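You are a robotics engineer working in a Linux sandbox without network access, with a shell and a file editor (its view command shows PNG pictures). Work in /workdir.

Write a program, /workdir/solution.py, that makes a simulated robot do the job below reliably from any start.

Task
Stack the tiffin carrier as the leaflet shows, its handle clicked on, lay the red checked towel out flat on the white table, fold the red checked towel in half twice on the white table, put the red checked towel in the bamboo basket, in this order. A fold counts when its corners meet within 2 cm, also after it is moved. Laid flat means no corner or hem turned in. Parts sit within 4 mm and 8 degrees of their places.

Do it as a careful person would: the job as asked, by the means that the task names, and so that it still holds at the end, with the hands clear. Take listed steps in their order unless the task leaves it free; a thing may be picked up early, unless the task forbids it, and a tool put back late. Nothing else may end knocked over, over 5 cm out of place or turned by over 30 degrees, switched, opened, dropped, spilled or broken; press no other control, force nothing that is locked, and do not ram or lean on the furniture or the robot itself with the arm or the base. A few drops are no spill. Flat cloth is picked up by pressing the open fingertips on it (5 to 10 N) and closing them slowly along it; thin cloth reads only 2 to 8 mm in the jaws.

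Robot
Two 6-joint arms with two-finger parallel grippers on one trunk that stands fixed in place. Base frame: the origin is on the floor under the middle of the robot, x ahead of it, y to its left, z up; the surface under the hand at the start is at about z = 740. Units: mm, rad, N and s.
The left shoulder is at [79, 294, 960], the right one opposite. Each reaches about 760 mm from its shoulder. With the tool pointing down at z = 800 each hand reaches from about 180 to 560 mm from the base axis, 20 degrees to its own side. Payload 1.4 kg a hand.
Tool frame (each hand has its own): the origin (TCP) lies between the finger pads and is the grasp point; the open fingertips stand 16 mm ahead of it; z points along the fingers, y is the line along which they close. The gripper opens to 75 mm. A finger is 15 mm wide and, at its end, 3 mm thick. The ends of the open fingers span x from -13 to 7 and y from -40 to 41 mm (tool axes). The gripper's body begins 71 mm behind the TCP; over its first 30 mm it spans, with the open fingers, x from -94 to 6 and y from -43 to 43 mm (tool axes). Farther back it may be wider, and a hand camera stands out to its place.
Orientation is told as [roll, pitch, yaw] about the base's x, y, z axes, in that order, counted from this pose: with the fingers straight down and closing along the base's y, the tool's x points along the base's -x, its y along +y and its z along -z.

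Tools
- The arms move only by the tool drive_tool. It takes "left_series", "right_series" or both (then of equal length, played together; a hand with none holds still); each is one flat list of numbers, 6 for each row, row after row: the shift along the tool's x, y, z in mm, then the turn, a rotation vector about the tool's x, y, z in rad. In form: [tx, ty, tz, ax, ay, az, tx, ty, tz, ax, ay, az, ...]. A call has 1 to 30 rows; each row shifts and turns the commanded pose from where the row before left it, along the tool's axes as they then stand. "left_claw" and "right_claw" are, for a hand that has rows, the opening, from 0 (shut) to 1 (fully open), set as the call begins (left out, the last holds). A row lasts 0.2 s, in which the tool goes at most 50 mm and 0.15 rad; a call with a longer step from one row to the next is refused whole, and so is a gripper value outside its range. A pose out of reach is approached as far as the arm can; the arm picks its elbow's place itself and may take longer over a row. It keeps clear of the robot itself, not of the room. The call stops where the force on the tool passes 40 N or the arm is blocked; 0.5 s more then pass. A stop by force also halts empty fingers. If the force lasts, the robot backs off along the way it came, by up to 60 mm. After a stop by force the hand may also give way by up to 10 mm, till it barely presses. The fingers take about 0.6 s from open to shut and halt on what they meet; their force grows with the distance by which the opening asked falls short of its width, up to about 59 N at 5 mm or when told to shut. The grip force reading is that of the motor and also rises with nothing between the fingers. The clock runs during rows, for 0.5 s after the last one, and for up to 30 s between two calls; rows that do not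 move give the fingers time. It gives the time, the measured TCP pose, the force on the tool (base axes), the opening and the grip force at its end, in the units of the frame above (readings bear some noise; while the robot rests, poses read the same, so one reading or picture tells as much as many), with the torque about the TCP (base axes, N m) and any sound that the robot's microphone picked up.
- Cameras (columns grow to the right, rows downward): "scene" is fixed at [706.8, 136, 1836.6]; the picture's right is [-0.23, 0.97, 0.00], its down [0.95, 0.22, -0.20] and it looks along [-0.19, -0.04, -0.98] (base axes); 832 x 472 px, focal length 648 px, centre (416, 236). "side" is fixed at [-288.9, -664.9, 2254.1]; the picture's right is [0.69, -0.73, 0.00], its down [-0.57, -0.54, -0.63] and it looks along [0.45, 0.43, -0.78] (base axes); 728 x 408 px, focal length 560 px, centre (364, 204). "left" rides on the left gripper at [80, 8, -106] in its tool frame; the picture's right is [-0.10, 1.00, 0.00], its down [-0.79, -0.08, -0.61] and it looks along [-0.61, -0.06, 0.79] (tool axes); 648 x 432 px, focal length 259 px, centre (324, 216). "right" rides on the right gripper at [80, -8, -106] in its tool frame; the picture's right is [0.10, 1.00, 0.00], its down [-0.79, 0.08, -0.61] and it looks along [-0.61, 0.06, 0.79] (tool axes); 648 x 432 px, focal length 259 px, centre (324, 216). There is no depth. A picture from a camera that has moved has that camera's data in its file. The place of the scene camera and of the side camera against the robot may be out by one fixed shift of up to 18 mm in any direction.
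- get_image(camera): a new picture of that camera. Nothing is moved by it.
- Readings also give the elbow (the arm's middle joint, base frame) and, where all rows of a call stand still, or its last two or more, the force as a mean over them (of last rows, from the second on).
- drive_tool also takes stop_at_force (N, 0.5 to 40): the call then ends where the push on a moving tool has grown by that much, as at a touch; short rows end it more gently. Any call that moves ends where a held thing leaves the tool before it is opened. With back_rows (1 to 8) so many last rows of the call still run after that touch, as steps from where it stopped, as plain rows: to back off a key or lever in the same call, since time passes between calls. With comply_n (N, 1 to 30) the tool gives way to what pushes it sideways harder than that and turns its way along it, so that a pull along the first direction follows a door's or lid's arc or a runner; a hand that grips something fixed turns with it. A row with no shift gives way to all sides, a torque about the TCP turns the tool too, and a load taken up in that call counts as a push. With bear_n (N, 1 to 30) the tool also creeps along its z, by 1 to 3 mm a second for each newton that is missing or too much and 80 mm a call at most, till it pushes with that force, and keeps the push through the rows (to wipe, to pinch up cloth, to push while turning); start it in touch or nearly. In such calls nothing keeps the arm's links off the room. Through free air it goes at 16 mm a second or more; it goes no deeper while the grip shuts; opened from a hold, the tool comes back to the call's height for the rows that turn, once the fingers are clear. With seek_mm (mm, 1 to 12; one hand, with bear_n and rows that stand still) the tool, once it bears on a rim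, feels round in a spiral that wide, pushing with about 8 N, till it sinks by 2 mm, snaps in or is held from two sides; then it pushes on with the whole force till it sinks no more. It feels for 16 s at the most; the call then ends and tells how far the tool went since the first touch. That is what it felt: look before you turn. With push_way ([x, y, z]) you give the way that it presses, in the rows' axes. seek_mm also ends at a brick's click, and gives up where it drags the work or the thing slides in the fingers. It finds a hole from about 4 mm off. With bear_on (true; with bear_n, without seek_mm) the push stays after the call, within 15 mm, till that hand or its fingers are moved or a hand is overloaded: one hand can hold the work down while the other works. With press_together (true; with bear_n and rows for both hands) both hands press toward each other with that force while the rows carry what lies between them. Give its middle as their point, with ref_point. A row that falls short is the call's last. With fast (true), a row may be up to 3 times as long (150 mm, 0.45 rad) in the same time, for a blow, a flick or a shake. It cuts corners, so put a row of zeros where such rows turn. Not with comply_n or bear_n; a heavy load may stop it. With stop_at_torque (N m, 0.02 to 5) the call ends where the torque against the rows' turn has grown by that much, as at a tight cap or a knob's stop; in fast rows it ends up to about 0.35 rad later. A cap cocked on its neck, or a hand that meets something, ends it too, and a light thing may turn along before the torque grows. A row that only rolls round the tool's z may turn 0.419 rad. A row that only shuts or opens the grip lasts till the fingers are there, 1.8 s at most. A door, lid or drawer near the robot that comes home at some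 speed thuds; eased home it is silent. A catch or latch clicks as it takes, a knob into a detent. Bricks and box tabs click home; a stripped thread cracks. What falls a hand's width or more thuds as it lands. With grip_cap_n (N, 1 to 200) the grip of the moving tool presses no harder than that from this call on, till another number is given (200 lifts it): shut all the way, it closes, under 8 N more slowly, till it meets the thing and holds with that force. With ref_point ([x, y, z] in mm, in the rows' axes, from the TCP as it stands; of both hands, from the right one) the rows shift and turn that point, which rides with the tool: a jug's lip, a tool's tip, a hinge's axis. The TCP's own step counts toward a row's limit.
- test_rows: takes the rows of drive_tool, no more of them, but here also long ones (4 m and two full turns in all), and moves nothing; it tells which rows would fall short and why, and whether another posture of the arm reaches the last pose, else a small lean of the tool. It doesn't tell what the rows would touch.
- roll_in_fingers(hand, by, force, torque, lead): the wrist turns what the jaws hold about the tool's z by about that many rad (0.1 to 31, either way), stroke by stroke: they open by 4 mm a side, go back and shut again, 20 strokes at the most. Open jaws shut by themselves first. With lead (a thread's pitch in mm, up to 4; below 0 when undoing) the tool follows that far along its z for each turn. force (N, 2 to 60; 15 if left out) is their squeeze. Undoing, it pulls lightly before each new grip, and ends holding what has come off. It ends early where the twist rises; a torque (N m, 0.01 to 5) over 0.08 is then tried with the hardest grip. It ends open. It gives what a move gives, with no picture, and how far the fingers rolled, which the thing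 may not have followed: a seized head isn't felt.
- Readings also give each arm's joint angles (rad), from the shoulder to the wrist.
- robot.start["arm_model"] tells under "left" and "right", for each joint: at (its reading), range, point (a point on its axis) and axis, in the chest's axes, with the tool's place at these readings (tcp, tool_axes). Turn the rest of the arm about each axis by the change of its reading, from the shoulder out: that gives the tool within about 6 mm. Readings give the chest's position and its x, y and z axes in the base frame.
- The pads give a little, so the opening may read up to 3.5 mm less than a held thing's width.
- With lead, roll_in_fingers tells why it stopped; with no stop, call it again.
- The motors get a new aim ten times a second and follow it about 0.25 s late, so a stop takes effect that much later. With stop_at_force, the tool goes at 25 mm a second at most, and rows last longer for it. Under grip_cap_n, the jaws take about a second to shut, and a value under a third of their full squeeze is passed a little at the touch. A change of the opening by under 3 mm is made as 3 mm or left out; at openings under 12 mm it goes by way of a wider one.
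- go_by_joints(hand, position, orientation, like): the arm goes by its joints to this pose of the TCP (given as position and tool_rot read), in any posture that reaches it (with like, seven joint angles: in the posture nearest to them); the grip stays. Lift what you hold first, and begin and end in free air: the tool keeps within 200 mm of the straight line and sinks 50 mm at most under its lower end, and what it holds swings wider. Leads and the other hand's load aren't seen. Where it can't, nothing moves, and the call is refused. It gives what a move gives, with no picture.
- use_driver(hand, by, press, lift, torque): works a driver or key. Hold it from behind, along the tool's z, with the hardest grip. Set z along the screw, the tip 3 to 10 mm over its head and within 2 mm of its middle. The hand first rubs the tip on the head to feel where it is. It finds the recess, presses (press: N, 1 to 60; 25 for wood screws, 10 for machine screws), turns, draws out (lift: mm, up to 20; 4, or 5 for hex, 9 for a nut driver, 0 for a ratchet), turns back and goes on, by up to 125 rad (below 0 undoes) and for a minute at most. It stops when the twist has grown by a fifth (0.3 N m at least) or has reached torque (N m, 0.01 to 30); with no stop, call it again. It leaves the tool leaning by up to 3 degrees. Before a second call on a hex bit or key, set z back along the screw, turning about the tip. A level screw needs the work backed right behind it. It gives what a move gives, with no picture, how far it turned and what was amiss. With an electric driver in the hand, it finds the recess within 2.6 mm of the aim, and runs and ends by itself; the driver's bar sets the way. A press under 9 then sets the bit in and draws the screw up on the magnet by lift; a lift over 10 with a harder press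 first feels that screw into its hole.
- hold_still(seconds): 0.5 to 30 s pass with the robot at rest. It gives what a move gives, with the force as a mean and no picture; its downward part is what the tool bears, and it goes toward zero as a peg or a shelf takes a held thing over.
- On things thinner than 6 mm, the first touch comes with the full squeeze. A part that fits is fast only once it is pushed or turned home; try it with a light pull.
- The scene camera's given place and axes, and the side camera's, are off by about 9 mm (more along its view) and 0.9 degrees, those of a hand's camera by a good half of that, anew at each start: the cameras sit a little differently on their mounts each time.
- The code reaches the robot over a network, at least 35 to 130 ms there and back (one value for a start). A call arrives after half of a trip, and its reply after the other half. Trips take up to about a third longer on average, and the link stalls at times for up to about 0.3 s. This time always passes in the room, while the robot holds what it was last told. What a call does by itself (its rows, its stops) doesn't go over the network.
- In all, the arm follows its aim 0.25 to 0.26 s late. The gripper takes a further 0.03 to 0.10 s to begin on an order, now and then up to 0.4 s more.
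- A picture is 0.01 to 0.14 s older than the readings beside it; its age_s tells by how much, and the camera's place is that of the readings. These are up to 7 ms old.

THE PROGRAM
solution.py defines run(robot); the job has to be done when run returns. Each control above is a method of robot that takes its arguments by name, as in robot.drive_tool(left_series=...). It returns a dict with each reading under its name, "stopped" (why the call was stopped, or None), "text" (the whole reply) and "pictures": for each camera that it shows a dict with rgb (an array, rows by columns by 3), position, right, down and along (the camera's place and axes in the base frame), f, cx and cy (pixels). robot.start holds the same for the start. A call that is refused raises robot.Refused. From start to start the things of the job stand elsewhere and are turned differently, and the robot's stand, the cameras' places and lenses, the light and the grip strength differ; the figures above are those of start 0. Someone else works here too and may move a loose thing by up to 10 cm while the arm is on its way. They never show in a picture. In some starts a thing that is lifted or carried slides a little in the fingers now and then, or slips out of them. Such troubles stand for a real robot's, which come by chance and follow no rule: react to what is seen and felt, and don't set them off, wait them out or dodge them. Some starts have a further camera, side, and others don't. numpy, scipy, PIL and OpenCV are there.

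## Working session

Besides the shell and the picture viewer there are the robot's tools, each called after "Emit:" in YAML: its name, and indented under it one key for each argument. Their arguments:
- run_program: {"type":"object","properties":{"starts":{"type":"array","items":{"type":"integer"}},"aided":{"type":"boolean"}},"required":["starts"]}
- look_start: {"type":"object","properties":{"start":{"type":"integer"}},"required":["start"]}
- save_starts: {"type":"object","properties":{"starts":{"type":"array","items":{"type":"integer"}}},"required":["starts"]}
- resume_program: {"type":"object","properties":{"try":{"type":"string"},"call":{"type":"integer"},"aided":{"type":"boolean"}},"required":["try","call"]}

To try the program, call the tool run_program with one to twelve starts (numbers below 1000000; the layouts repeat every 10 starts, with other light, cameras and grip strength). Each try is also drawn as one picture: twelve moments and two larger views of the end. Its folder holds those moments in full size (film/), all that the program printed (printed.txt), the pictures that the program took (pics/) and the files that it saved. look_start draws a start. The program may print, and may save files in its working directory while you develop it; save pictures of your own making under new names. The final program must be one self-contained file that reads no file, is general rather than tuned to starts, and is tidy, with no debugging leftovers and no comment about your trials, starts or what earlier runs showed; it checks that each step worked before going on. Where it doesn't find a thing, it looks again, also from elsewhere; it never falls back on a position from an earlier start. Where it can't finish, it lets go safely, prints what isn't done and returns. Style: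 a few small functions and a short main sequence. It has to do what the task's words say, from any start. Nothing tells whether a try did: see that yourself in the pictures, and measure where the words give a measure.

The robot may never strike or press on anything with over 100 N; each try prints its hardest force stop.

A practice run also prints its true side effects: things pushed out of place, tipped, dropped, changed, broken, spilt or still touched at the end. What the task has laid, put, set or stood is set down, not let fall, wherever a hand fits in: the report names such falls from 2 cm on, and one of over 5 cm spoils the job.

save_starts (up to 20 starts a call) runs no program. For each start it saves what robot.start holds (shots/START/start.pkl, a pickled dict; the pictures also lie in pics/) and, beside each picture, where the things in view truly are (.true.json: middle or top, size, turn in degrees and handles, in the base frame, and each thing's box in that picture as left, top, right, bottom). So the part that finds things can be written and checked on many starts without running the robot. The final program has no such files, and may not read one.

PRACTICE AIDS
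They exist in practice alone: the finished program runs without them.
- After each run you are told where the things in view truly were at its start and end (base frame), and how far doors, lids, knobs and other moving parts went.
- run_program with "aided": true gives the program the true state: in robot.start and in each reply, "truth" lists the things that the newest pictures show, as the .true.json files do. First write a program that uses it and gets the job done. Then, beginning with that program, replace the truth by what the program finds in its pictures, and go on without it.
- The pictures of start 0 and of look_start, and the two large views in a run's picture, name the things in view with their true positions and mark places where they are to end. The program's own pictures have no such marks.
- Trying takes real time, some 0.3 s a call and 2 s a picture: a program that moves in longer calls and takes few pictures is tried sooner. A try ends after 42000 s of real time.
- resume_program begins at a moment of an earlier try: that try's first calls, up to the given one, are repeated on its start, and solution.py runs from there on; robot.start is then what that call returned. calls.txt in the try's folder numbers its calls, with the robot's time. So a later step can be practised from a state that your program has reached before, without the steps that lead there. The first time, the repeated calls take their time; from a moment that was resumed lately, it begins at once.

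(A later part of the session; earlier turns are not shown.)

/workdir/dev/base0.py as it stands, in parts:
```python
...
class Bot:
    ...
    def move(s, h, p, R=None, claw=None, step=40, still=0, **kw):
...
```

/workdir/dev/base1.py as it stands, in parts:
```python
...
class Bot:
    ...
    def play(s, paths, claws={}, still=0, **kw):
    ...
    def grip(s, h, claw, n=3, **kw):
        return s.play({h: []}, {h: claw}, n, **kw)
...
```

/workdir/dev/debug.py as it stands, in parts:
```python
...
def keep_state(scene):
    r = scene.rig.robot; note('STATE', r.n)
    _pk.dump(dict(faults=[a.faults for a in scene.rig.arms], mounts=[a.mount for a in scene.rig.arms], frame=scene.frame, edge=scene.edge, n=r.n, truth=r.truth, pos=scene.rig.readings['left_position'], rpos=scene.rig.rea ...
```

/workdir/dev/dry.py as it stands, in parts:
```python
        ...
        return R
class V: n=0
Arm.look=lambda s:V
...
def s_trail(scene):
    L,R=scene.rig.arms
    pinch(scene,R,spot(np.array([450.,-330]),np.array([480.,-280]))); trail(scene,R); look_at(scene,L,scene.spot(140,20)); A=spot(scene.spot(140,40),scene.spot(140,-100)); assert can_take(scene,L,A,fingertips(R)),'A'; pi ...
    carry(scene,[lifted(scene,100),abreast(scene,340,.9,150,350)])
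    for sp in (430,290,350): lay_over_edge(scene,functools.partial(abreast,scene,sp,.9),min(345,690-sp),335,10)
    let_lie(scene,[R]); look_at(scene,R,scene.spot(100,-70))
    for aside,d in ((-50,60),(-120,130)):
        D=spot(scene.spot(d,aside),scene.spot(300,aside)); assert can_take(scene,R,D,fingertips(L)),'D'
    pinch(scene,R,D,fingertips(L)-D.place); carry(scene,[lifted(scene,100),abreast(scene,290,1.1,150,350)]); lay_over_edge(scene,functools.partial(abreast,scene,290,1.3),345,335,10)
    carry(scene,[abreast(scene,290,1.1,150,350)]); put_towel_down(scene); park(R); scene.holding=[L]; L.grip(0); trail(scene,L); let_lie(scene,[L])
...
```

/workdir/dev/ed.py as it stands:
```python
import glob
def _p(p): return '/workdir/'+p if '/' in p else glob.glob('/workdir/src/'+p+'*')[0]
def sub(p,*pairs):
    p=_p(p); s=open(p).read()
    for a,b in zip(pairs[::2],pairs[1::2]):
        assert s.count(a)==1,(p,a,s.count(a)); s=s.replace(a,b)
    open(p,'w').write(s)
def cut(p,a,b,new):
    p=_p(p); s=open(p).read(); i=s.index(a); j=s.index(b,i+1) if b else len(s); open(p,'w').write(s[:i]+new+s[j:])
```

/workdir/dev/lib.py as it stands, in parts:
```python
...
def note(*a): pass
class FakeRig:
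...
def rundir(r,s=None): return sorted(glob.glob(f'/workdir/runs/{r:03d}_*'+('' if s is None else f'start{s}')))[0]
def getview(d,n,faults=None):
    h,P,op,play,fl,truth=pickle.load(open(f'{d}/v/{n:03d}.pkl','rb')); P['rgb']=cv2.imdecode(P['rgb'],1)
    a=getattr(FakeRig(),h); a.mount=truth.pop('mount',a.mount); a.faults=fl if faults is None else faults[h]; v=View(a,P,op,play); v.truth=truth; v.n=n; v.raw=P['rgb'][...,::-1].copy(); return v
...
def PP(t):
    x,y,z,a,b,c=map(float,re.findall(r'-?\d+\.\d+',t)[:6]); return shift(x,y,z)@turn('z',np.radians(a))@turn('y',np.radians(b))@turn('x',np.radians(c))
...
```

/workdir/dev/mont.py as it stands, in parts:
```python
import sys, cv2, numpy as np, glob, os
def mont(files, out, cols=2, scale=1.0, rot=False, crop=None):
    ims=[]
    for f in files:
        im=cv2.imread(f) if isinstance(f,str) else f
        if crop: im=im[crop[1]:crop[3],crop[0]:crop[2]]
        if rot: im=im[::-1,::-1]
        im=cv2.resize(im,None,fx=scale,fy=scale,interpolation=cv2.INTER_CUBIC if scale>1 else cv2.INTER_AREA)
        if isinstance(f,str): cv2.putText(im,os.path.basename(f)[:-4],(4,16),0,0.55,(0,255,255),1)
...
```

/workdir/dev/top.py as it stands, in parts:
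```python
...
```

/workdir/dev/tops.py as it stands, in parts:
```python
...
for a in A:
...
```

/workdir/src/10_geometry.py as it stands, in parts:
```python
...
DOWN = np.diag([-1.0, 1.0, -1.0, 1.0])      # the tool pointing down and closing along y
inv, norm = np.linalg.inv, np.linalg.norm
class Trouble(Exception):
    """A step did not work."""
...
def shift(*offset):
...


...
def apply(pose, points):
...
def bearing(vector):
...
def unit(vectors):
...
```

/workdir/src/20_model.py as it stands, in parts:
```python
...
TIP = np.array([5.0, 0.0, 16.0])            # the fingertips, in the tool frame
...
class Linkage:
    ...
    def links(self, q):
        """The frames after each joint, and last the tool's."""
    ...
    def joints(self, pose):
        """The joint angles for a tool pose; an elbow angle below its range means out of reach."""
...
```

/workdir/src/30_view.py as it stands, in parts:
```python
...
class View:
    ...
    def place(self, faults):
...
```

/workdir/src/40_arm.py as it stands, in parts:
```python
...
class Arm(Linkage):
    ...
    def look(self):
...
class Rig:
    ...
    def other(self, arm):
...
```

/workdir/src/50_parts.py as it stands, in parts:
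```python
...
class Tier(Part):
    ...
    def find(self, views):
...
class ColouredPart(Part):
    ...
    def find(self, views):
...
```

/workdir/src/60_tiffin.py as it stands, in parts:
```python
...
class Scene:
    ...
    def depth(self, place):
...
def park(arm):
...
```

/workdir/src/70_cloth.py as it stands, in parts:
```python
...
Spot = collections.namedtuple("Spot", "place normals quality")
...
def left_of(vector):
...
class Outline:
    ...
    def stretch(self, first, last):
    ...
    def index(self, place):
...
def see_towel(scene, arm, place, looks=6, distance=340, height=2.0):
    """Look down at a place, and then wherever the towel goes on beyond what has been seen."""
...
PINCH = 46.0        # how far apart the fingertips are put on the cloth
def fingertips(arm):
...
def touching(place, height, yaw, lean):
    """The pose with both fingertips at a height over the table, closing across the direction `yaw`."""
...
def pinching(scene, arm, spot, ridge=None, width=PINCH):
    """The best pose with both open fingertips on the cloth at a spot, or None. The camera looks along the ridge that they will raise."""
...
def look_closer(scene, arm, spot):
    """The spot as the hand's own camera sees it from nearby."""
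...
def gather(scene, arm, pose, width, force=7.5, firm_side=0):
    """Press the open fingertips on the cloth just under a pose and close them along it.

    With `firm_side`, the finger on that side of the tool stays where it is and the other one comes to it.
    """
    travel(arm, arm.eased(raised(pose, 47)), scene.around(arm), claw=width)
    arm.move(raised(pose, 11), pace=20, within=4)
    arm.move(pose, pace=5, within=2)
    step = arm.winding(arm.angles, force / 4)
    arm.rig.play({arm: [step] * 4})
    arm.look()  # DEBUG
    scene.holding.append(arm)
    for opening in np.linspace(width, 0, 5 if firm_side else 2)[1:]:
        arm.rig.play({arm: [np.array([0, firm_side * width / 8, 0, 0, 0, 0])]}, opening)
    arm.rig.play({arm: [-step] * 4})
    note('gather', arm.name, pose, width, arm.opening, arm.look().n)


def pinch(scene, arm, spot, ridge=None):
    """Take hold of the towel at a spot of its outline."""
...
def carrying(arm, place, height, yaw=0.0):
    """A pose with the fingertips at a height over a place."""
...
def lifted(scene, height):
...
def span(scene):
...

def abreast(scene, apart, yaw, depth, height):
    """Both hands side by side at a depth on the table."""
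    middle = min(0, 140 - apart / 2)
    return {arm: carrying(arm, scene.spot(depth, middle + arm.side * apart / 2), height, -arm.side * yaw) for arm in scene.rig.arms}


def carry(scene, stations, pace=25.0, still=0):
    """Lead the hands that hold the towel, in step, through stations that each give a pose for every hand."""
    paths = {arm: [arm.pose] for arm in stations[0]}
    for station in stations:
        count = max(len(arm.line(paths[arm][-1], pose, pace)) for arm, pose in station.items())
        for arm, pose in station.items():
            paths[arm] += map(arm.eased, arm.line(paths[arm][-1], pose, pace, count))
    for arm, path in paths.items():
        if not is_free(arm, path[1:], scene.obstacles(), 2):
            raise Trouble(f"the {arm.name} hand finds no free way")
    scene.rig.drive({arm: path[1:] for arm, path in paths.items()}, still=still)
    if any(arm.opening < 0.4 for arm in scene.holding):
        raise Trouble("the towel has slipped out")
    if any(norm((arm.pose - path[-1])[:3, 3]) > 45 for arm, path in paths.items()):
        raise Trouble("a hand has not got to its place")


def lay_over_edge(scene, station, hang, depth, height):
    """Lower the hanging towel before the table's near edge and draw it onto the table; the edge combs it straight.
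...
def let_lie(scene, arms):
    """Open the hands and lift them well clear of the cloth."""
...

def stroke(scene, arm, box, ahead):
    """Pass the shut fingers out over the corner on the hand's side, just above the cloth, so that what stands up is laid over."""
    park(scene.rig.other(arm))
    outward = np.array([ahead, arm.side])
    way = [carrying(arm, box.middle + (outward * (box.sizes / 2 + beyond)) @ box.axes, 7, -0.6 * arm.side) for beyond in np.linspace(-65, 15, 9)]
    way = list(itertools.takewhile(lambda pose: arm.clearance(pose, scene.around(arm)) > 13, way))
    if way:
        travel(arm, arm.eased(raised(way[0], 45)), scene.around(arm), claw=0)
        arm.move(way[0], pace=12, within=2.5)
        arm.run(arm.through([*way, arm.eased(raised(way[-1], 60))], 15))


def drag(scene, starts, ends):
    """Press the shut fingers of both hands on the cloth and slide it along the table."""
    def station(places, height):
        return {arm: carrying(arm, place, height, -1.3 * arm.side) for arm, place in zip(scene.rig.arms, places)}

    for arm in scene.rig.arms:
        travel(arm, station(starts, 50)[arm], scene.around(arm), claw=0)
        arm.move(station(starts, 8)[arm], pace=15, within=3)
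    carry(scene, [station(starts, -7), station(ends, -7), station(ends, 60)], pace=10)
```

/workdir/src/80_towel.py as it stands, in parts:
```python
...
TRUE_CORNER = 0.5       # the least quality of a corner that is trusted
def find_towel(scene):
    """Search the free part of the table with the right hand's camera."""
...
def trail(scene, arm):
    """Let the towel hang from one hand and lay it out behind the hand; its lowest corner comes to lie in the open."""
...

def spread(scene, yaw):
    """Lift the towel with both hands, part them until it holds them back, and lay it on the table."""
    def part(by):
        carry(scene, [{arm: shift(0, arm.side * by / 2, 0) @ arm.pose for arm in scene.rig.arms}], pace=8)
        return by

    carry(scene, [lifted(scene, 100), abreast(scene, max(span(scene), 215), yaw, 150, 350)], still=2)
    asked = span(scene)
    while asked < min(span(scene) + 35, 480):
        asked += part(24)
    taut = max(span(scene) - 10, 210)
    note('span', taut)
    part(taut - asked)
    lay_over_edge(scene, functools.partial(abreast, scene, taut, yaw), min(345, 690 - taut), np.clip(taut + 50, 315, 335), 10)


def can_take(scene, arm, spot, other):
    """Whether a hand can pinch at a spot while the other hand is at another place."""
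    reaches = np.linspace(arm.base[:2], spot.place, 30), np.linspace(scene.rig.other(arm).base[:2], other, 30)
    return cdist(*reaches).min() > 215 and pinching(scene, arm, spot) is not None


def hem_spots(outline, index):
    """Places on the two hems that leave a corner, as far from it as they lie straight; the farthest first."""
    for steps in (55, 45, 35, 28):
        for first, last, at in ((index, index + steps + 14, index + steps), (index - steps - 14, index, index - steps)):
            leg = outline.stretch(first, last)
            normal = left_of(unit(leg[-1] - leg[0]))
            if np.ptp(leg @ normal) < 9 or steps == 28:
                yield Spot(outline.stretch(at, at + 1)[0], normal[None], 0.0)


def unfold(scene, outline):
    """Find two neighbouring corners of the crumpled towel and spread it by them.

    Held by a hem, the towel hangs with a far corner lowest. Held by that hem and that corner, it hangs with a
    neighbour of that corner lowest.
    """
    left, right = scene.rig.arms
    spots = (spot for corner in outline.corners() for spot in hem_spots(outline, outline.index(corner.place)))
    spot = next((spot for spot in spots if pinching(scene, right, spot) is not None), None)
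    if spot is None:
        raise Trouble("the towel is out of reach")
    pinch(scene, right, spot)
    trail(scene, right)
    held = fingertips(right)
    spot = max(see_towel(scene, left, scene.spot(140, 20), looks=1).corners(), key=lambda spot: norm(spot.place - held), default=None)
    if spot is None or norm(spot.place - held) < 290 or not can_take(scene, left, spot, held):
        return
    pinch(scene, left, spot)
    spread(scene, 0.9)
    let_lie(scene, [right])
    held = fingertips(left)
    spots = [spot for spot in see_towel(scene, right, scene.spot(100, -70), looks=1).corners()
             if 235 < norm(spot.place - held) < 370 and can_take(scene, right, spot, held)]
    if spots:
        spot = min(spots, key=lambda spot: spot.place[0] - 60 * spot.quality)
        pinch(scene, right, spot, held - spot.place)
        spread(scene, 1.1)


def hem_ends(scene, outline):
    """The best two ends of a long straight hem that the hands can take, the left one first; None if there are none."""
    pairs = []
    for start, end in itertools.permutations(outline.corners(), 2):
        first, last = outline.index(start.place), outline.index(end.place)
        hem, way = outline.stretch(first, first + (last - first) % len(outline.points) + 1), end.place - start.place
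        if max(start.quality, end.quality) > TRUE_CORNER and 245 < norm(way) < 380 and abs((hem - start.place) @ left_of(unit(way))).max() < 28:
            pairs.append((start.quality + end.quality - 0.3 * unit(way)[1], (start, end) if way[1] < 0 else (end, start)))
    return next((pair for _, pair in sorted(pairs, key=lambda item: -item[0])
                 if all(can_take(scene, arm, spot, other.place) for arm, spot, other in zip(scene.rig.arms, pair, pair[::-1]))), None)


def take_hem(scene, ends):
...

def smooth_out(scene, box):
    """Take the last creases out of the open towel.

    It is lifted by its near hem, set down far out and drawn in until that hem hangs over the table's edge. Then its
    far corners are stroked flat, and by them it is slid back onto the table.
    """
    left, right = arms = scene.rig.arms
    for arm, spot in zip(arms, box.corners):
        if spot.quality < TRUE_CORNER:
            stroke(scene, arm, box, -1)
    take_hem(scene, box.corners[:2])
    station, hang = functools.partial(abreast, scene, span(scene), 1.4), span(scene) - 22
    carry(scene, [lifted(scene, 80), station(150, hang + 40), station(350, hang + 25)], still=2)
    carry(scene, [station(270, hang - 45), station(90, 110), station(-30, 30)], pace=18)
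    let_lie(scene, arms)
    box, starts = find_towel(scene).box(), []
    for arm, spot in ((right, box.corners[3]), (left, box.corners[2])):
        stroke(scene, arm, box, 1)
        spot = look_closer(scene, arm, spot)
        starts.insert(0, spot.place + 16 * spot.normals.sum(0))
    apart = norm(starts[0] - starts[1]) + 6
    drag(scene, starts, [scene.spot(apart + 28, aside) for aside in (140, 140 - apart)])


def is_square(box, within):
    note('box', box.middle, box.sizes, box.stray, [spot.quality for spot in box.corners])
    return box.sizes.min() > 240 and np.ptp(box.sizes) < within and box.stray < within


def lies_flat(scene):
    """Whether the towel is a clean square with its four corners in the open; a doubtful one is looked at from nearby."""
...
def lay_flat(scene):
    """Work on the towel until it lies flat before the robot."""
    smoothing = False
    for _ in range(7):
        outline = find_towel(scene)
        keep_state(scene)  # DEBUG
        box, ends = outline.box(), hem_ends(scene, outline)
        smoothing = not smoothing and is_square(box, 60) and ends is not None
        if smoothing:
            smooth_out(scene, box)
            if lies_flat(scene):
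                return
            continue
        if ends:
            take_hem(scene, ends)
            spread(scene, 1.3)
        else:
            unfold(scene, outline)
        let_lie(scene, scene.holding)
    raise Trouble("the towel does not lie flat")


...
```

View /workdir/my/a.png

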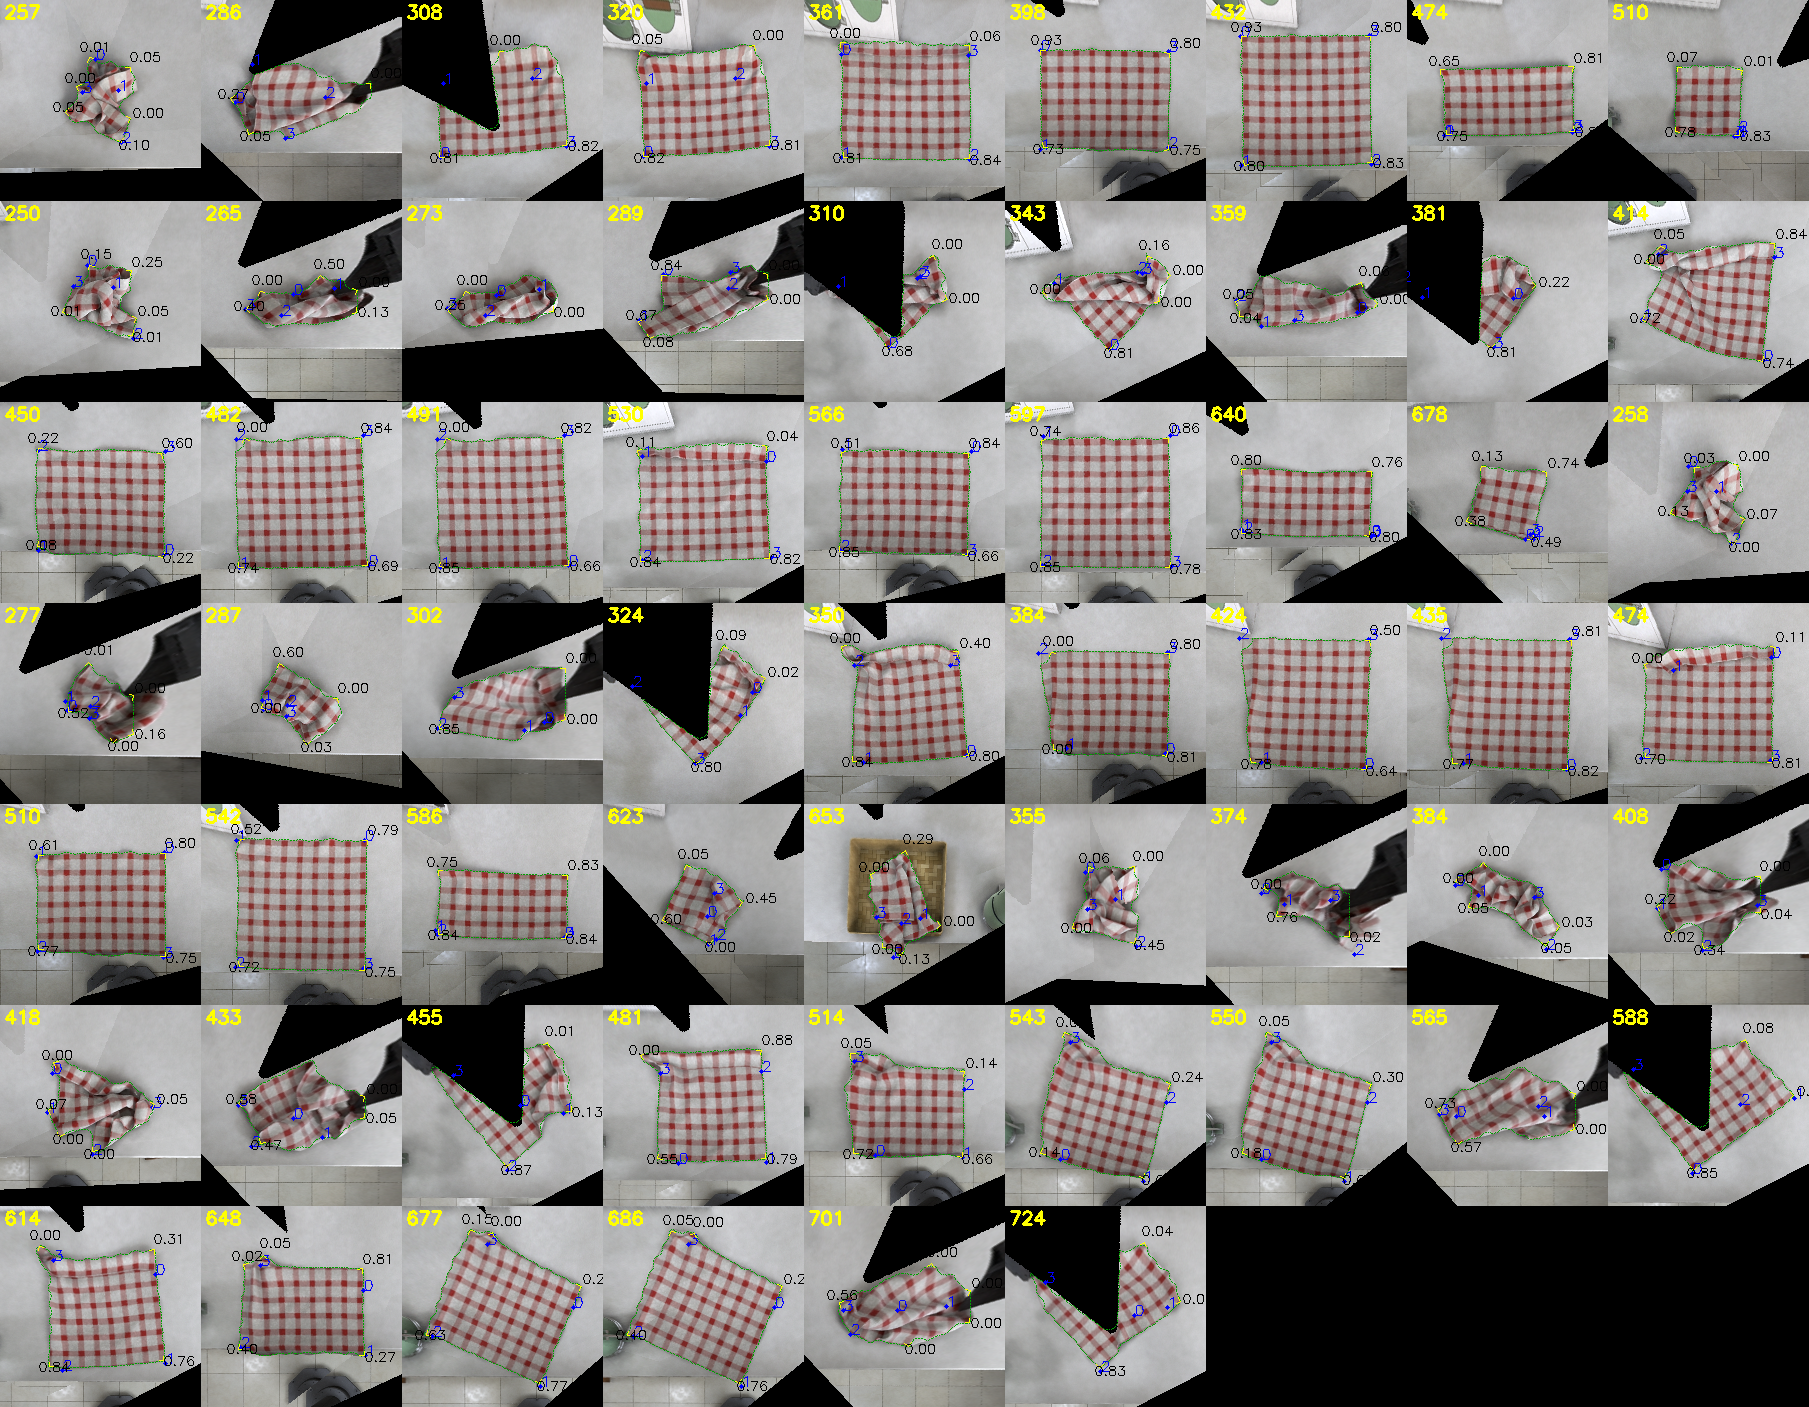

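```bash
cd /workdir/dev; python3 - <<'E'
from lib import *
for s,n in ((40,398),(42,450),(42,566),(57,384),(57,510),(49,514),(49,648),(40,361),(42,530),(57,474),(40,432),(42,597),(57,542),(40,474),(42,640),(57,586),(40,510),(42,678)):
    t=getview(rundir(39,s),n).truth['red checked towel']; print(s,n,np.array(t['own_corners']).astype(int).tolist(),t['lies_open'],t['top_z'])
print(t)
E
grep -h "meet the other" ../runs/039_*/log.txt | cut -c1-260 | head -4
```

```text
40 398 [[573, 128, 741], [317, 128, 658], [321, -205, 658], [570, -207, 741]] 0.79 746.0
42 450 [[310, -252, 668], [321, 76, 675], [581, 77, 746], [578, -254, 741]] 0.81 750.0
42 566 [[575, -270, 741], [580, 64, 741], [317, 70, 673], [307, -259, 663]] 0.81 749.0
57 384 [[311, -221, 666], [324, 38, 680], [571, 109, 741], [575, -225, 741]] 0.75 766.0
57 510 [[575, -250, 744], [565, 82, 744], [318, 79, 661], [302, -249, 665]] 0.79 754.0
49 514 [[315, 4, 696], [312, -223, 675], [488, -228, 741], [560, 57, 760]] 0.63 765.0
49 648 [[478, -231, 741], [310, -236, 670], [329, 89, 677], [544, 36, 741]] 0.65 761.0
40 361 [[666, 124, 753], [398, 124, 741], [392, -209, 741], [662, -205, 755]] 0.9 755.0
42 530 [[647, -255, 743], [659, 69, 756], [391, 69, 741], [398, -266, 744]] 0.88 758.0
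57 474 [[653, -218, 745], [618, 38, 742], [390, 120, 741], [384, -214, 749]] 0.86 769.0
40 432 [[668, 123, 741], [333, 121, 741], [337, -216, 741], [672, -212, 741]] 1.0 745.0
42 597 [[672, -266, 741], [671, 65, 741], [335, 68, 741], [333, -268, 744]] 1.0 750.0
57 542 [[667, -251, 742], [665, 82, 743], [337, 85, 741], [332, -248, 747]] 1.0 751.0
40 474 [[350, 125, 741], [350, 125, 743], [357, -208, 742], [364, -212, 741]] 0.51 755.0
42 640 [[349, -262, 741], [365, 76, 742], [357, 72, 742], [347, -261, 745]] 0.51 757.0
57 586 [[356, -247, 741], [376, 88, 741], [364, 84, 741], [357, -246, 747]] 0.51 757.0
40 510 [[361, -77, 742], [364, -77, 744], [375, -79, 741], [361, -69, 741]] 0.27 757.0
42 678 [[355, -97, 741], [356, -116, 744], [364, -120, 744], [369, -110, 741]] 0.27 772.0
{'name': 'red checked towel', 'centre': [456.0, -53.0, 745.0], 'corners': [[547.0, 13.0, 750.0], [406.0, 52.0, 741.0], [356.0, -116.0, 744.0], [526.0, -146.0, 754.0]], 'top_z': 772.0, 'own_corners': [[355.0, -97.0, 741.0], [356.0, -116.0, 744.0], [364.0, -120.0, 744.0], [369.0, -110.0, 741.0]], 'lies_open': 0.27}
   !! 295 {'left hand out of reach, approached as far as the arm can': 'row 9 (row 9: the arm would meet the other arm; short by 10.0 mm and 0.017 rad)'}
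   !! 514 {'left hand out of reach, approached as far as the arm can': 'row 9 (row 9: the arm would meet the other arm; short by 5.0 mm and 0.017 rad)'}
   !! 517 {'left hand out of reach, approached as far as the arm can': 'row 1 (row 1: the arm would meet the other arm; short by 14.0 mm and 0.0 rad)'}
   !! 504 {'right hand out of reach, approached as far as the arm can': 'row 25 (row 25: the arm would meet the other arm; short by 9.0 mm and 0.0 rad)'}
```

```bash
cd /workdir/dev; python3 - <<'E'
from lib import *
rig=FakeRig(); ok=[]
for d in sorted(glob.glob('/workdir/runs/03[79]_*')):
    P={}; L=open(d+'/log.txt').read().split('\n')
    for i,l in enumerate(L):
        if l.startswith('   . '):
            w=l.split(); P[w[2]]=PP(l[l.index('<'):])@DOWN@shift(-TIP)
            if len(P)==2 and not (L[i+1].startswith('   . '+w[1]+' ')):
                c=[apply(P[h],a.mount[:3,3]) for h,a in zip('lr',rig.arms)]; t=[apply(P[h],TIP) for h in 'lr']
                row=(d[-2:],w[1],int(norm(c[0]-c[1])),int(norm(t[0]-t[1])))
                if '!!' in L[i+1] and 'reach' in L[i+1]: print(row,L[i+1][L[i+1].find('(row'):][:90])
                else: ok.append(row)
print(sorted(ok,key=lambda r:r[2])[:25])
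E
```

```text
('30', '335', 425, 251) (row 21: joint 4 at its end (1 is at the shoulder); short by 12.0 mm and 0.017 rad)'}
('30', '369', 317, 176) (row 7: the arm would meet the other arm; short by 10.0 mm and 0.035 rad)', 'right hand ou
('31', '420', 456, 394) (row 5: the arm would meet the other arm; short by 39.0 mm and 0.07 rad)'}
('31', '422', 455, 393) (row 1: the arm would meet the other arm; short by 20.0 mm and 0.087 rad)'}
('31', '541', 440, 336) (row 12: the arm would meet the other arm; short by 14.0 mm and 0.035 rad)'}
('31', '543', 438, 335) (row 1: the arm would meet the other arm; short by 39.0 mm and 0.07 rad)'}
('31', '544', 438, 335) (row 1: the arm would meet the other arm; short by 20.0 mm and 0.035 rad)'}
('31', '545', 438, 335) (row 1: the arm would meet the other arm; short by 30.0 mm and 0.035 rad)'}
('31', '546', 438, 335) (row 1: the arm would meet the other arm; short by 32.0 mm and 0.035 rad)'}
('31', '547', 438, 335) (row 1: the arm would meet the other arm; short by 28.0 mm and 0.035 rad)'}
('31', '548', 438, 335) (row 1: the arm would meet the other arm; short by 29.0 mm and 0.035 rad)'}
('31', '549', 438, 335) (row 1: the arm would meet the other arm; short by 28.0 mm and 0.035 rad)'}
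('31', '552', 434, 331) (row 3: the arm would meet the other arm; short by 13.0 mm and 0.0 rad)'}
('32', '507', 239, 294) (row 12: the arm would meet the other arm; short by 6.0 mm and 0.0 rad)'}
('32', '513', 300, 269) (row 2: the arm would meet the other arm; short by 9.0 mm and 0.017 rad)'}
('32', '518', 288, 287) (row 2: the arm would meet the other arm; short by 11.0 mm and 0.0 rad)'}
('32', '666', 356, 236) (row 4: the arm would meet the other arm; short by 5.0 mm and 0.105 rad)'}
('32', '678', 371, 245) (row 6: the arm would meet the other arm; short by 3.0 mm and 0.087 rad)'}
('32', '690', 358, 238) (row 5: the arm would meet the other arm; short by 5.0 mm and 0.122 rad)'}
('36', '267', 428, 349) (row 4: the arm would meet the other arm; short by 26.0 mm and 0.052 rad)'}
('36', '269', 428, 348) (row 1: the arm would meet the other arm; short by 12.0 mm and 0.087 rad)'}
('36', '270', 428, 348) (row 1: the arm would meet the other arm; short by 18.0 mm and 0.087 rad)'}
('36', '271', 428, 348) (row 1: the arm would meet the other arm; short by 19.0 mm and 0.105 rad)'}
('36', '272', 428, 348) (row 1: the arm would meet the other arm; short by 20.0 mm and 0.105 rad)'}
('36', '273', 428, 348) (row 1: the arm would meet the other arm; short by 16.0 mm and 0.087 rad)'}
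('36', '274', 428, 348) (row 1: the arm would meet the other arm; short by 16.0 mm and 0.087 rad)'}
('36', '275', 428, 348) (row 1: the arm would meet the other arm; short by 16.0 mm and 0.087 rad)'}
('36', '277', 428, 346) (row 2: the arm would meet the other arm; short by 9.0 mm and 0.0 rad)'}
('36', '279', 421, 338) (row 8: the arm would meet the other arm; short by 8.0 mm and 0.017 rad)'}
('38', '544', 326, 252) (row 6: the arm would meet the other arm; short by 7.0 mm and 0.0 rad)', 'right hand out o
('38', '678', 292, 265) (row 4: the arm would meet the other arm; short by 12.0 mm and 0.0 rad)'}
('39', '309', 452, 398) (row 5: the arm would meet the other arm; short by 3.0 mm and 0.0 rad)'}
('39', '311', 452, 398) (row 1: the arm would meet the other arm; short by 36.0 mm and 0.087 rad)'}
('39', '312', 452, 398) (row 1: the arm would meet the other arm; short by 17.0 mm and 0.035 rad)'}
('39', '313', 452, 398) (row 1: the arm would meet the other arm; short by 31.0 mm and 0.052 rad)'}
('39', '314', 452, 398) (row 1: the arm would meet the other arm; short by 32.0 mm and 0.052 rad)'}
('39', '315', 452, 398) (row 1: the arm would meet the other arm; short by 31.0 mm and 0.052 rad)'}
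('39', '316', 452, 398) (row 1: the arm would meet the other arm; short by 33.0 mm and 0.052 rad)'}
('39', '317', 452, 398) (row 1: the arm would meet the other arm; short by 31.0 mm and 0.052 rad)'}
('39', '319', 452, 399) (row 1: the arm would meet the other arm; short by 14.0 mm and 0.0 rad)'}
('39', '320', 453, 400) (row 1: the arm would meet the other arm; short by 11.0 mm and 0.0 rad)'}
('44', '295', 405, 258) (row 9: the arm would meet the other arm; short by 10.0 mm and 0.017 rad)'}
('45', '514', 398, 255) (row 9: the arm would meet the other arm; short by 5.0 mm and 0.017 rad)'}
('45', '517', 400, 260) (row 1: the arm would meet the other arm; short by 14.0 mm and 0.0 rad)'}
('46', '65', 693, 664) (row 5: the arm would meet the robot's body; short by 21.0 mm and 0.07 rad)"}
('49', '504', 395, 246) (row 25: the arm would meet the other arm; short by 9.0 mm and 0.0 rad)'}
('54', '393', 401, 239) (row 7: the arm would meet the other arm; short by 17.0 mm and 0.035 rad)', 'right hand ou
[('33', '425', 267, 227), ('33', '431', 267, 227), ('33', '426', 268, 231), ('33', '427', 268, 230), ('33', '428', 268, 230), ('33', '429', 268, 230), ('33', '432', 268, 228), ('33', '424', 270, 233), ('35', '443', 279, 266), ('32', '521', 286, 286), ('32', '509', 288, 269), ('32', '404', 292, 230), ('32', '442', 293, 229), ('32', '510', 293, 266), ('43', '292', 293, 245), ('35', '364', 295, 283), ('35', '446', 295, 265), ('35', '447', 295, 267), ('35', '448', 295, 264), ('43', '286', 295, 253), ('32', '439', 296, 230), ('32', '511', 296, 268), ('35', '363', 296, 285), ('35', '449', 296, 267), ('48', '337', 296, 279)]
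```

```bash
cd /workdir/dev; cat > t53.py <<'E'
from lib import *
rig=FakeRig(); ok=[]; bad=[]
def pts(a,P):
    F=a.links(a.joints(P))[:,:3,3]
    return np.vstack([np.linspace(F[2],F[3],6),F[4],apply(P,[[-50,0,-100]])])
for d in sorted(glob.glob('/workdir/runs/03[79]_*')):
    P={}; L=open(d+'/log.txt').read().split('\n')
    for i,l in enumerate(L):
        if l.startswith('   . '):
            w=l.split(); P[w[2]]=PP(l[l.index('<'):])@DOWN@shift(-TIP)
            if len(P)==2 and not (L[i+1].startswith('   . '+w[1]+' ')):
                t=[apply(P[h],TIP) for h in 'lr']
                if norm(t[0]-t[1])>450: continue
                row=(int(cdist(*[pts(a,P[h]) for h,a in zip('lr',rig.arms)]).min()),d[-2:]+':'+w[1],int(norm(t[0]-t[1])))
                (bad if 'other arm' in L[i+1] else ok).append(row)
print(*[r[0] for r in sorted(bad)]); print([r for r in bad if r[1]>'40']); print(sorted(ok)[:14]); print([r for r in sorted(ok) if r[1]>'40'][:14])
E
python3 t53.py
```

```text
84 98 125 135 137 138 139 139 139 139 139 139 139 139 139 139 140 140 143 146 151 151 151 151 151 151 151 151 152 152 153 160 161 162 164 167 167 168 173 173 173 173 173 173 173 175
[(167, '44:295', 258), (160, '45:514', 255), (162, '45:517', 260), (161, '46:309', 239), (137, '49:504', 246), (164, '54:393', 239)]
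[(83, '32:521', 286), (98, '32:509', 269), (98, '32:510', 266), (98, '32:515', 269), (99, '32:512', 270), (99, '32:516', 282), (99, '32:519', 288), (100, '32:511', 268), (118, '32:520', 292), (128, '49:496', 237), (128, '49:498', 238), (128, '49:500', 238), (129, '46:292', 250), (129, '49:497', 238)]
[(128, '49:496', 237), (128, '49:498', 238), (128, '49:500', 238), (129, '46:292', 250), (129, '49:497', 238), (129, '49:501', 239), (134, '49:589', 265), (136, '49:456', 270), (136, '49:495', 243), (136, '49:506', 246), (137, '49:505', 246), (146, '57:366', 257), (147, '57:365', 257), (147, '57:368', 257)]
```

```bash
cd /workdir/dev; python3 tops.py 39:41 39:43 39:44 39:45 39:46 39:47 39:48 39:54 c10 p180 h260; for s in 41 43 44 45 46 47 48 54; do echo -n "$s:$(grep -c '^towel' ../runs/039_start$s/log.txt) "; done
```

```text
41:15 43:3 44:3 45:14 46:3 47:6 48:8 54:3 
```

View /workdir/my/a.png

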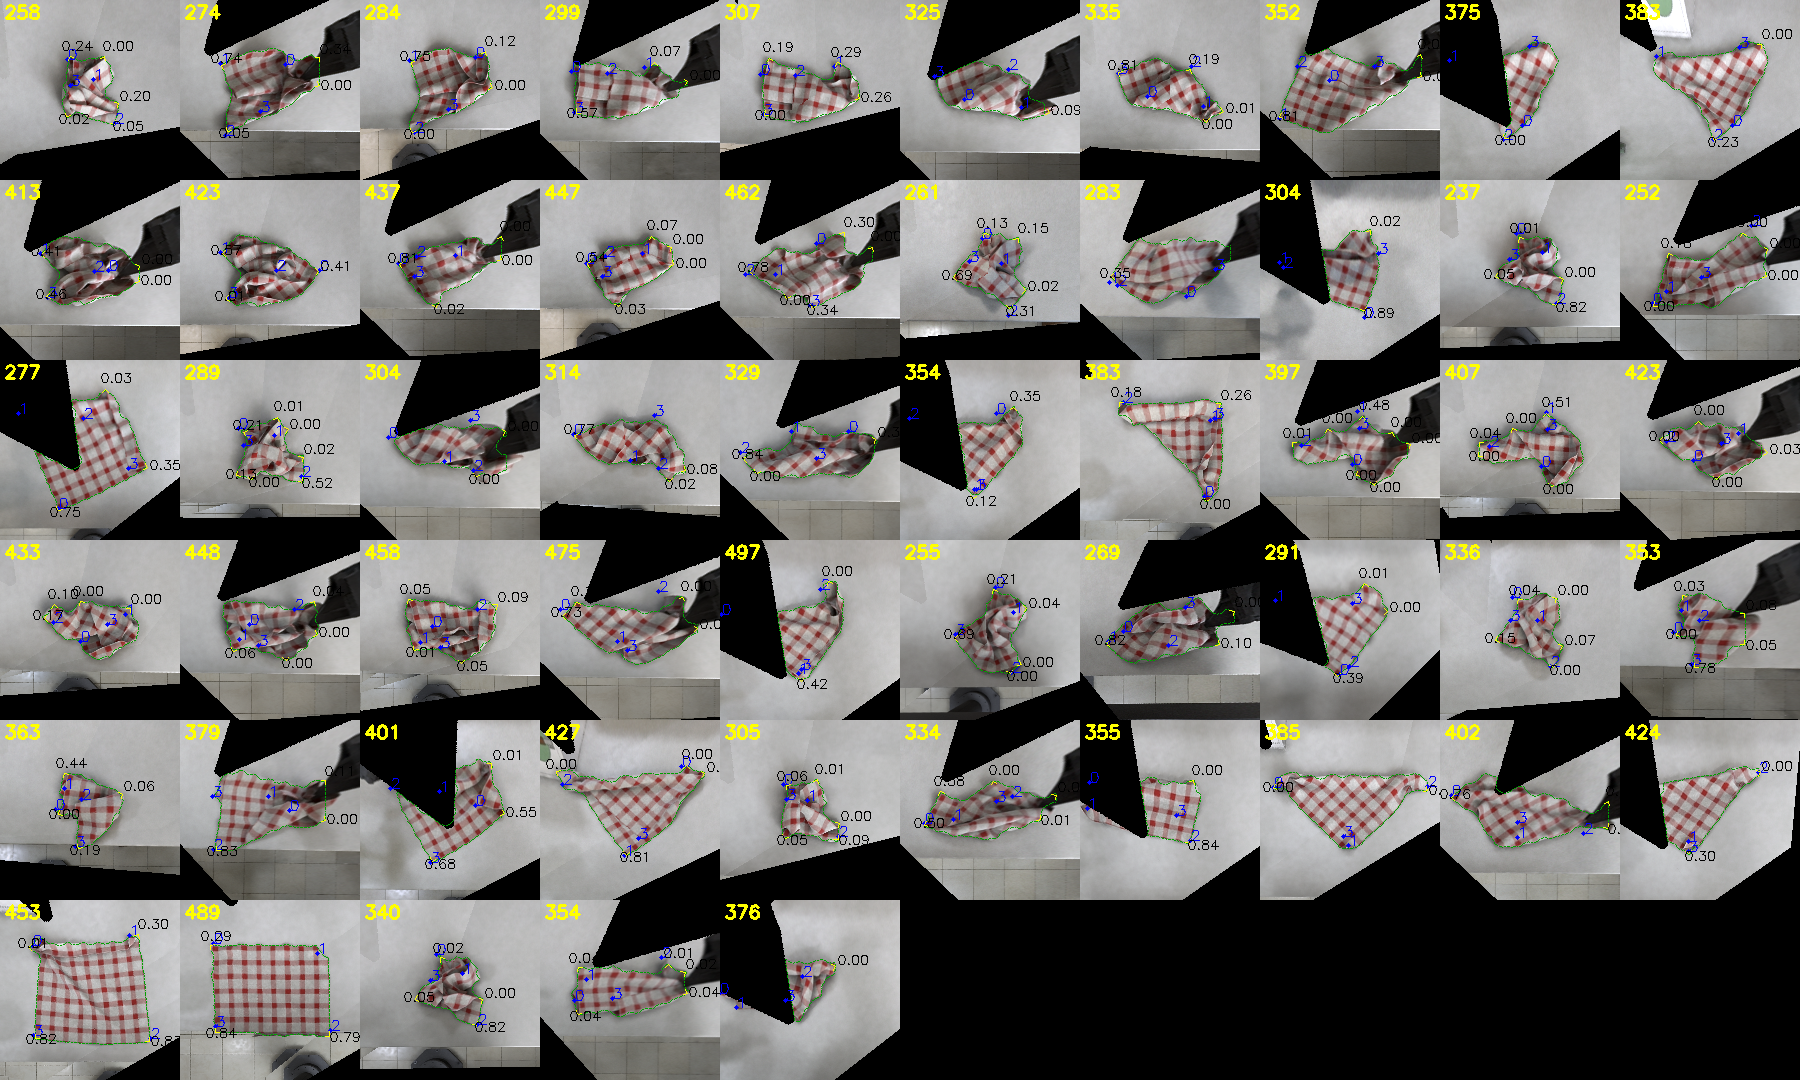

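```bash
cd /workdir/dev; python3 - <<'E'
from ed import *
cut('70_cloth','def abreast(','def carry(','''def abreast(scene, apart, yaw, depth, height, slant=0.0):
    """Both hands side by side at a depth on the table; the left one stays back by the part `slant` of that depth."""
    back = slant * max(depth, 0)
    across = np.sqrt(apart ** 2 - back ** 2)
    aside = min(across / 2, 140)
    places = scene.spot(depth - back, aside), scene.spot(depth, aside - across)
    return {arm: carrying(arm, place, height, -arm.side * (yaw if apart > 275 else 0.5)) for arm, place in zip(scene.rig.arms, places)}


''')
cut('70_cloth','def stroke(','def drag(','')
sub('70_cloth','''    for opening in np.linspace(width, 0, 5 if firm_side else 2)[1:]:
        arm.rig.play({arm: [np.array([0, firm_side * width / 8, 0, 0, 0, 0])]}, opening)
''','''    for opening in np.linspace(width, 0, 5 if firm_side else 2)[1:]:
        if firm_side:
            arm.rig.play({arm: [np.array([0, firm_side * width / 8, 0, 0, 0, 0])]})
        arm.grip(opening, 1)
''')
sub('80_towel','''def spread(scene, yaw):''','''def spread(scene, yaw):''',
'''    lay_over_edge(scene, functools.partial(abreast, scene, taut, yaw), min''','''    station = functools.partial(abreast, scene, taut, yaw, slant=np.interp(taut, (320, 360), (0, 0.22)))
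    lay_over_edge(scene, station, min''',
'''def can_take(scene, arm, spot, other):''','''def can_take(scene, arm, spot, other, along_hem=True):''',
'''pinching(scene, arm, spot) is not None


def hem_spots''','''pinching(scene, arm, spot, other - spot.place if along_hem else None, PINCH + 5) is not None


def hem_spots''')
cut('80_towel','def hem_spots(','def hem_ends(','''def first_holds(outline):
    """Where to begin with a crumpled towel: on the hems that leave a true corner, as far as they lie straight, or at any corner."""
    for corner in outline.corners():
        index = outline.index(corner.place)
        for steps in (55, -55, 45, -45, 35, -35) if corner.quality > TRUE_CORNER else ():
            leg = outline.stretch(*sorted((index, index + steps + 14 * np.sign(steps))))
            normal = left_of(unit(leg[-1] - leg[0]))
            if np.ptp(leg @ normal) < 9:
                yield Spot(outline.stretch(index + steps, index + steps + 1)[0], normal[None], 0.0)
        yield corner


def draw_out(scene, outline):
    """Trail the towel from the right hand until it lies at full length; the corner at its other end, or None."""
    left, right = scene.rig.arms
    for _ in range(4):
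        spot = next((spot for spot in first_holds(outline) if pinching(scene, right, spot, width=PINCH + 5) is not None), None)
        if spot is None:
            raise Trouble("the towel is out of reach")
        pinch(scene, right, spot)
    return None


def unfold(scene, outline):
    """Find two neighbouring corners of the crumpled towel and spread it by them.

    Held anywhere, the towel hangs with a corner lowest, and held by its hem, with a far one. Held by that hem
    and that corner, it hangs with a neighbour of that corner lowest.
    """
    left, right = scene.rig.arms
    spot = next((spot for spot in first_holds(outline) if pinching(scene, right, spot, width=PINCH + 5) is not None), None)
    if spot is None:
        raise Trouble("the towel is out of reach")
    for _ in range(3):
        pinch(scene, right, spot)
        trail(scene, right)
        held = fingertips(right)
        spot = max(corners_near(scene, left, scene.spot(140, 20)), key=lambda spot: norm(spot.place - held))
        if norm(spot.place - held) > 290 and can_take(scene, left, spot, held, along_hem=False):
            break
        let_lie(scene, [right])
        park(left)
    else:
        return
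    pinch(scene, left, spot)
    spread(scene, 0.9)
    let_lie(scene, [right])
    held = fingertips(left)
    spot = min(corners_near(scene, right, scene.spot(100, -70)), key=lambda spot: spot.place[0] - 30 * spot.quality)
    if 235 < norm(spot.place - held) < 370 and can_take(scene, right, spot, held):
        pinch(scene, right, spot, held - spot.place)
        spread(scene, 1.1)


''')
cut('80_towel','def draw_out(','def unfold(','''def corners_near(scene, arm, place):
    corners = see_towel(scene, arm, place, looks=1).corners()
    if not corners:
        raise Trouble("no corner of the towel is in sight")
    return corners


''')
cut('80_towel','def smooth_out(','def is_square(','''def smooth_out(scene, box):
    """Take the last creases out of the open towel.

    It is lifted by its near hem, set down far out and drawn in until that hem hangs over the table's edge. Then it
    is slid back onto the table by its far corners.
    """
    arms = scene.rig.arms
    take_hem(scene, box.corners[:2])
    station, hang = functools.partial(abreast, scene, span(scene), 1.4), box.sizes[1] - 58
    carry(scene, [lifted(scene, 80), station(150, hang + 40), station(350, hang + 25)], still=2)
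    carry(scene, [station(270, hang - 45), station(90, 110), station(-30, 30)], pace=18)
    let_lie(scene, arms)
    starts = [spot.place + 16 * spot.normals.sum(0) for spot in closer_corners(scene, find_towel(scene).box().corners[2:])]
    apart = norm(starts[0] - starts[1]) + 6
    drag(scene, starts, [scene.spot(box.sizes[1] + 3, aside) for aside in (140, 140 - apart)])


def closer_corners(scene, corners):
    """Corners that lie left and right in turn, each as the hand on its side sees it from nearby."""
    for arm, spot in zip(itertools.cycle(scene.rig.arms), corners):
        park(scene.rig.other(arm))
        yield look_closer(scene, arm, spot)


''')
cut('80_towel','    smoothing = False','    raise Trouble("the towel does not lie flat")','''    by_hem = False
    for _ in range(9):
        outline = find_towel(scene)
        keep_state(scene)  # DEBUG
        box, ends = outline.box(), hem_ends(scene, outline)
        if by_hem and is_square(box, 70) and min(spot.quality for spot in box.corners[:2]) > TRUE_CORNER:
            smooth_out(scene, box)
            if lies_flat(scene):
                return
            by_hem = False
            continue
        by_hem = ends is not None
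        if by_hem:
            take_hem(scene, ends)
            spread(scene, 1.3)
        else:
            unfold(scene, outline)
        let_lie(scene, scene.holding)
''')
E
grep -h "^span" ../runs/039_*/log.txt | awk '{printf "%d ", $2}'; echo; for s in 40 42 57; do grep "^gather\|^box\|^span" ../runs/039_start$s/log.txt | sed 's/ p.*> / /' | cut -c1-70 | tail -14; done; grep -n "def let_lie" -A12 ../src/70_cloth.py | head -3
```

```text
288 294 344 261 248 316 276 292 252 324 264 361 261 316 255 307 239 259 344 285 407 395 273 299 246 315 245 301 335 255 242 285 248 256 
gather right <450.3 -345.5 759.0 | y-9.1 51.00 3.60 281
gather left <458.7 -87.4 759.7 | y-4.8 46.00 1.80 296
span 288.76
box [569.4,-56.2] [264.0,328.6] 18.60 (0.82 0.81 0.05 0.00)
gather right <490.1 -201.8 759.0 | y95.3 46.00 2.20 331
gather left <462.1 80.9 759.0 | y-84.7 46.00 2.20 341
span 294.26
box [543.3,-43.5] [301.0,333.7] 8.98 (0.81 0.84 0.00 0.06)
gather right <427.1 -187.1 759.0 | y89.2 46.00 2.50 372
gather left <431.2 96.2 759.0 | y-90.8 46.00 2.20 384
box [501.5,-47.8] [336.6,333.9] 4.81 (0.80 0.83 0.94 0.80)
gather right <505.2 -191.1 759.0 | y90.9 46.00 2.20 447
gather left <507.5 91.3 759.0 | y-88.8 46.00 2.20 461
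gather right <505.4 -40.8 761.7 | y1.8 72 4.30 482
box [544.2,-68.1] [260.7,308.1] 37.04 (0.72 0.74 0.05 0.83)
gather right <415.0 -190.1 759.0 | y71.1 46.00 2.50 426
gather left <505.0 70.0 759.0 | y-108.9 46.00 2.20 436
box [489.2,-94.9] [335.1,331.0] 18.25 (0.76 0.67 0.00 0.84)
gather right <361.1 -246.7 759.0 | y90.7 46.00 2.20 501
gather left <355.6 43.3 759.0 | y-89.3 46.00 2.40 512
span 292.56
box [538.8,-90.0] [298.1,333.1] 6.87 (0.84 0.82 0.11 0.05)
gather right <430.0 -239.1 759.0 | y91.3 46.00 2.20 541
gather left <420.6 48.5 759.0 | y-88.7 46.00 2.40 552
box [497.4,-96.2] [334.5,333.2] 5.01 (0.85 0.78 0.75 0.86)
gather right <500.8 -241.6 759.0 | y90.4 46.00 2.80 612
gather left <497.9 47.9 759.3 | y-90.4 46.00 2.20 627
gather right <496.5 -94.0 761.7 | y-1.2 72 6.60 648
gather right <402.5 -230.7 759.0 | y92.9 46.00 2.60 360
gather left <389.8 18.1 759.0 | y-87.1 46.00 4.40 370
box [492.8,-93.1] [332.1,314.4] 15.49 (0.78 0.62 0.00 0.50)
gather right <355.4 -225.4 759.0 | y86.8 46.00 2.20 445
gather left <368.7 26.9 759.0 | y-93.2 46.00 2.30 456
span 256.43
box [529.2,-54.0] [296.5,333.1] 23.29 (0.70 0.81 0.00 0.11)
gather right <412.8 -197.6 759.0 | y88.1 46.00 2.30 485
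gather left <418.3 89.4 759.0 | y-103.4 46.00 2.50 496
box [498.9,-86.8] [337.3,334.4] 7.11 (0.72 0.75 0.52 0.79)
gather right <496.8 -231.6 759.0 | y89.2 46.00 2.30 557
gather left <500.8 57.2 759.3 | y-90.5 46.00 2.30 571
gather right <504.9 -88.7 761.7 | y-1.7 72 4.50 594
gather left <504.6 -69.3 761.7 | y-102.1 46.00 2.20 638
242:def let_lie(scene, arms):
243-    """Open the hands and lift them well clear of the cloth."""
244-    scene.rig.drive({arm: [] for arm in arms}, 20, 1)
```

```bash
cd /workdir/dev; python3 - <<'E'
from ed import *
sub('80_towel','span(scene), 1.4), box.sizes[1] - 58','span(scene), 1.4), span(scene) - 22','scene.spot(box.sizes[1] + 3, aside)','scene.spot(apart + 28, aside)')
sub('dev/dry.py',"assert can_take(scene,L,A,fingertips(R)),'A'","assert can_take(scene,L,A,fingertips(R),False),'A'",
"functools.partial(abreast,scene,sp,.9)","functools.partial(abreast,scene,sp,.9,slant=np.interp(sp,(320,360),(0,.22)))","(430,290,350)","(430,215,260,290,350)",
"class V: n=0","for f in sys.argv[1:]: exec(open(f).read(),lib.__dict__)\nclass V: n=0")
E
cat > x23.py <<'E'
def raise_ridge(scene, arm, strip):
    import os
    def at(ahead, height):
        return touching(strip.middle + ahead * strip.axes[0], height, bearing(strip.axes[0]), 0.25)
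    def step(here, up, opening, there, down):
        arm.move(at(here, up), pace=10); arm.look()
        arm.grip(opening, 1)
        arm.move(at(there, down), pace=10, within=3); arm.look()
        arm.grip(0, 1)
        note('walk', arm.opening, arm.look().n)
    k = os.getcwd().split('start')[-1]; variant = globals().get('VARIANT') or 'ABCABD'[int(k) % 6 if k.isdigit() else 0]
    note('VARIANT', variant)
    end = strip.sizes[0] / 2 - 16
    gather(scene, arm, at(end, 5), 54, 9.5)
    if variant == 'A':
        step(end, 45, 72, 3, 14)
    if variant == 'B':
        step(end, 60, 40, end / 2, 36); step(end / 2, 50, 40, 3, 30)
    if variant == 'C':
        P = np.linspace(end, 3, 4)
        for a, b in zip(P, P[1:]): step(a, 32, 30, b, 14)
    if variant == 'D':
        step(end, 75, 50, 8, 28)
E
python3 dry.py x23.py
```

```text
20 330.0 [387. 261.] 171 246 302 337 386
21 330.0 [420. 300.] 169 245 300 335 383
22 330.0 [428. 251.] 171 246 302 337 386
13 330.0 [406. 300.] 169 245 300 335 383
24 280.0 [370. 300.] 169 244 298 333 379
25 330.0 [439. 398.] 169 243 299 334 381
16 230.0 [326. 352.] 173 247 301 336 383
27 330.0 [398. 264.] 171 246 302 337 385
28 330.0 [420. 350.] 169 244 300 335 383
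29 330.0 [420. 250.] 171 246 303 338 386
```

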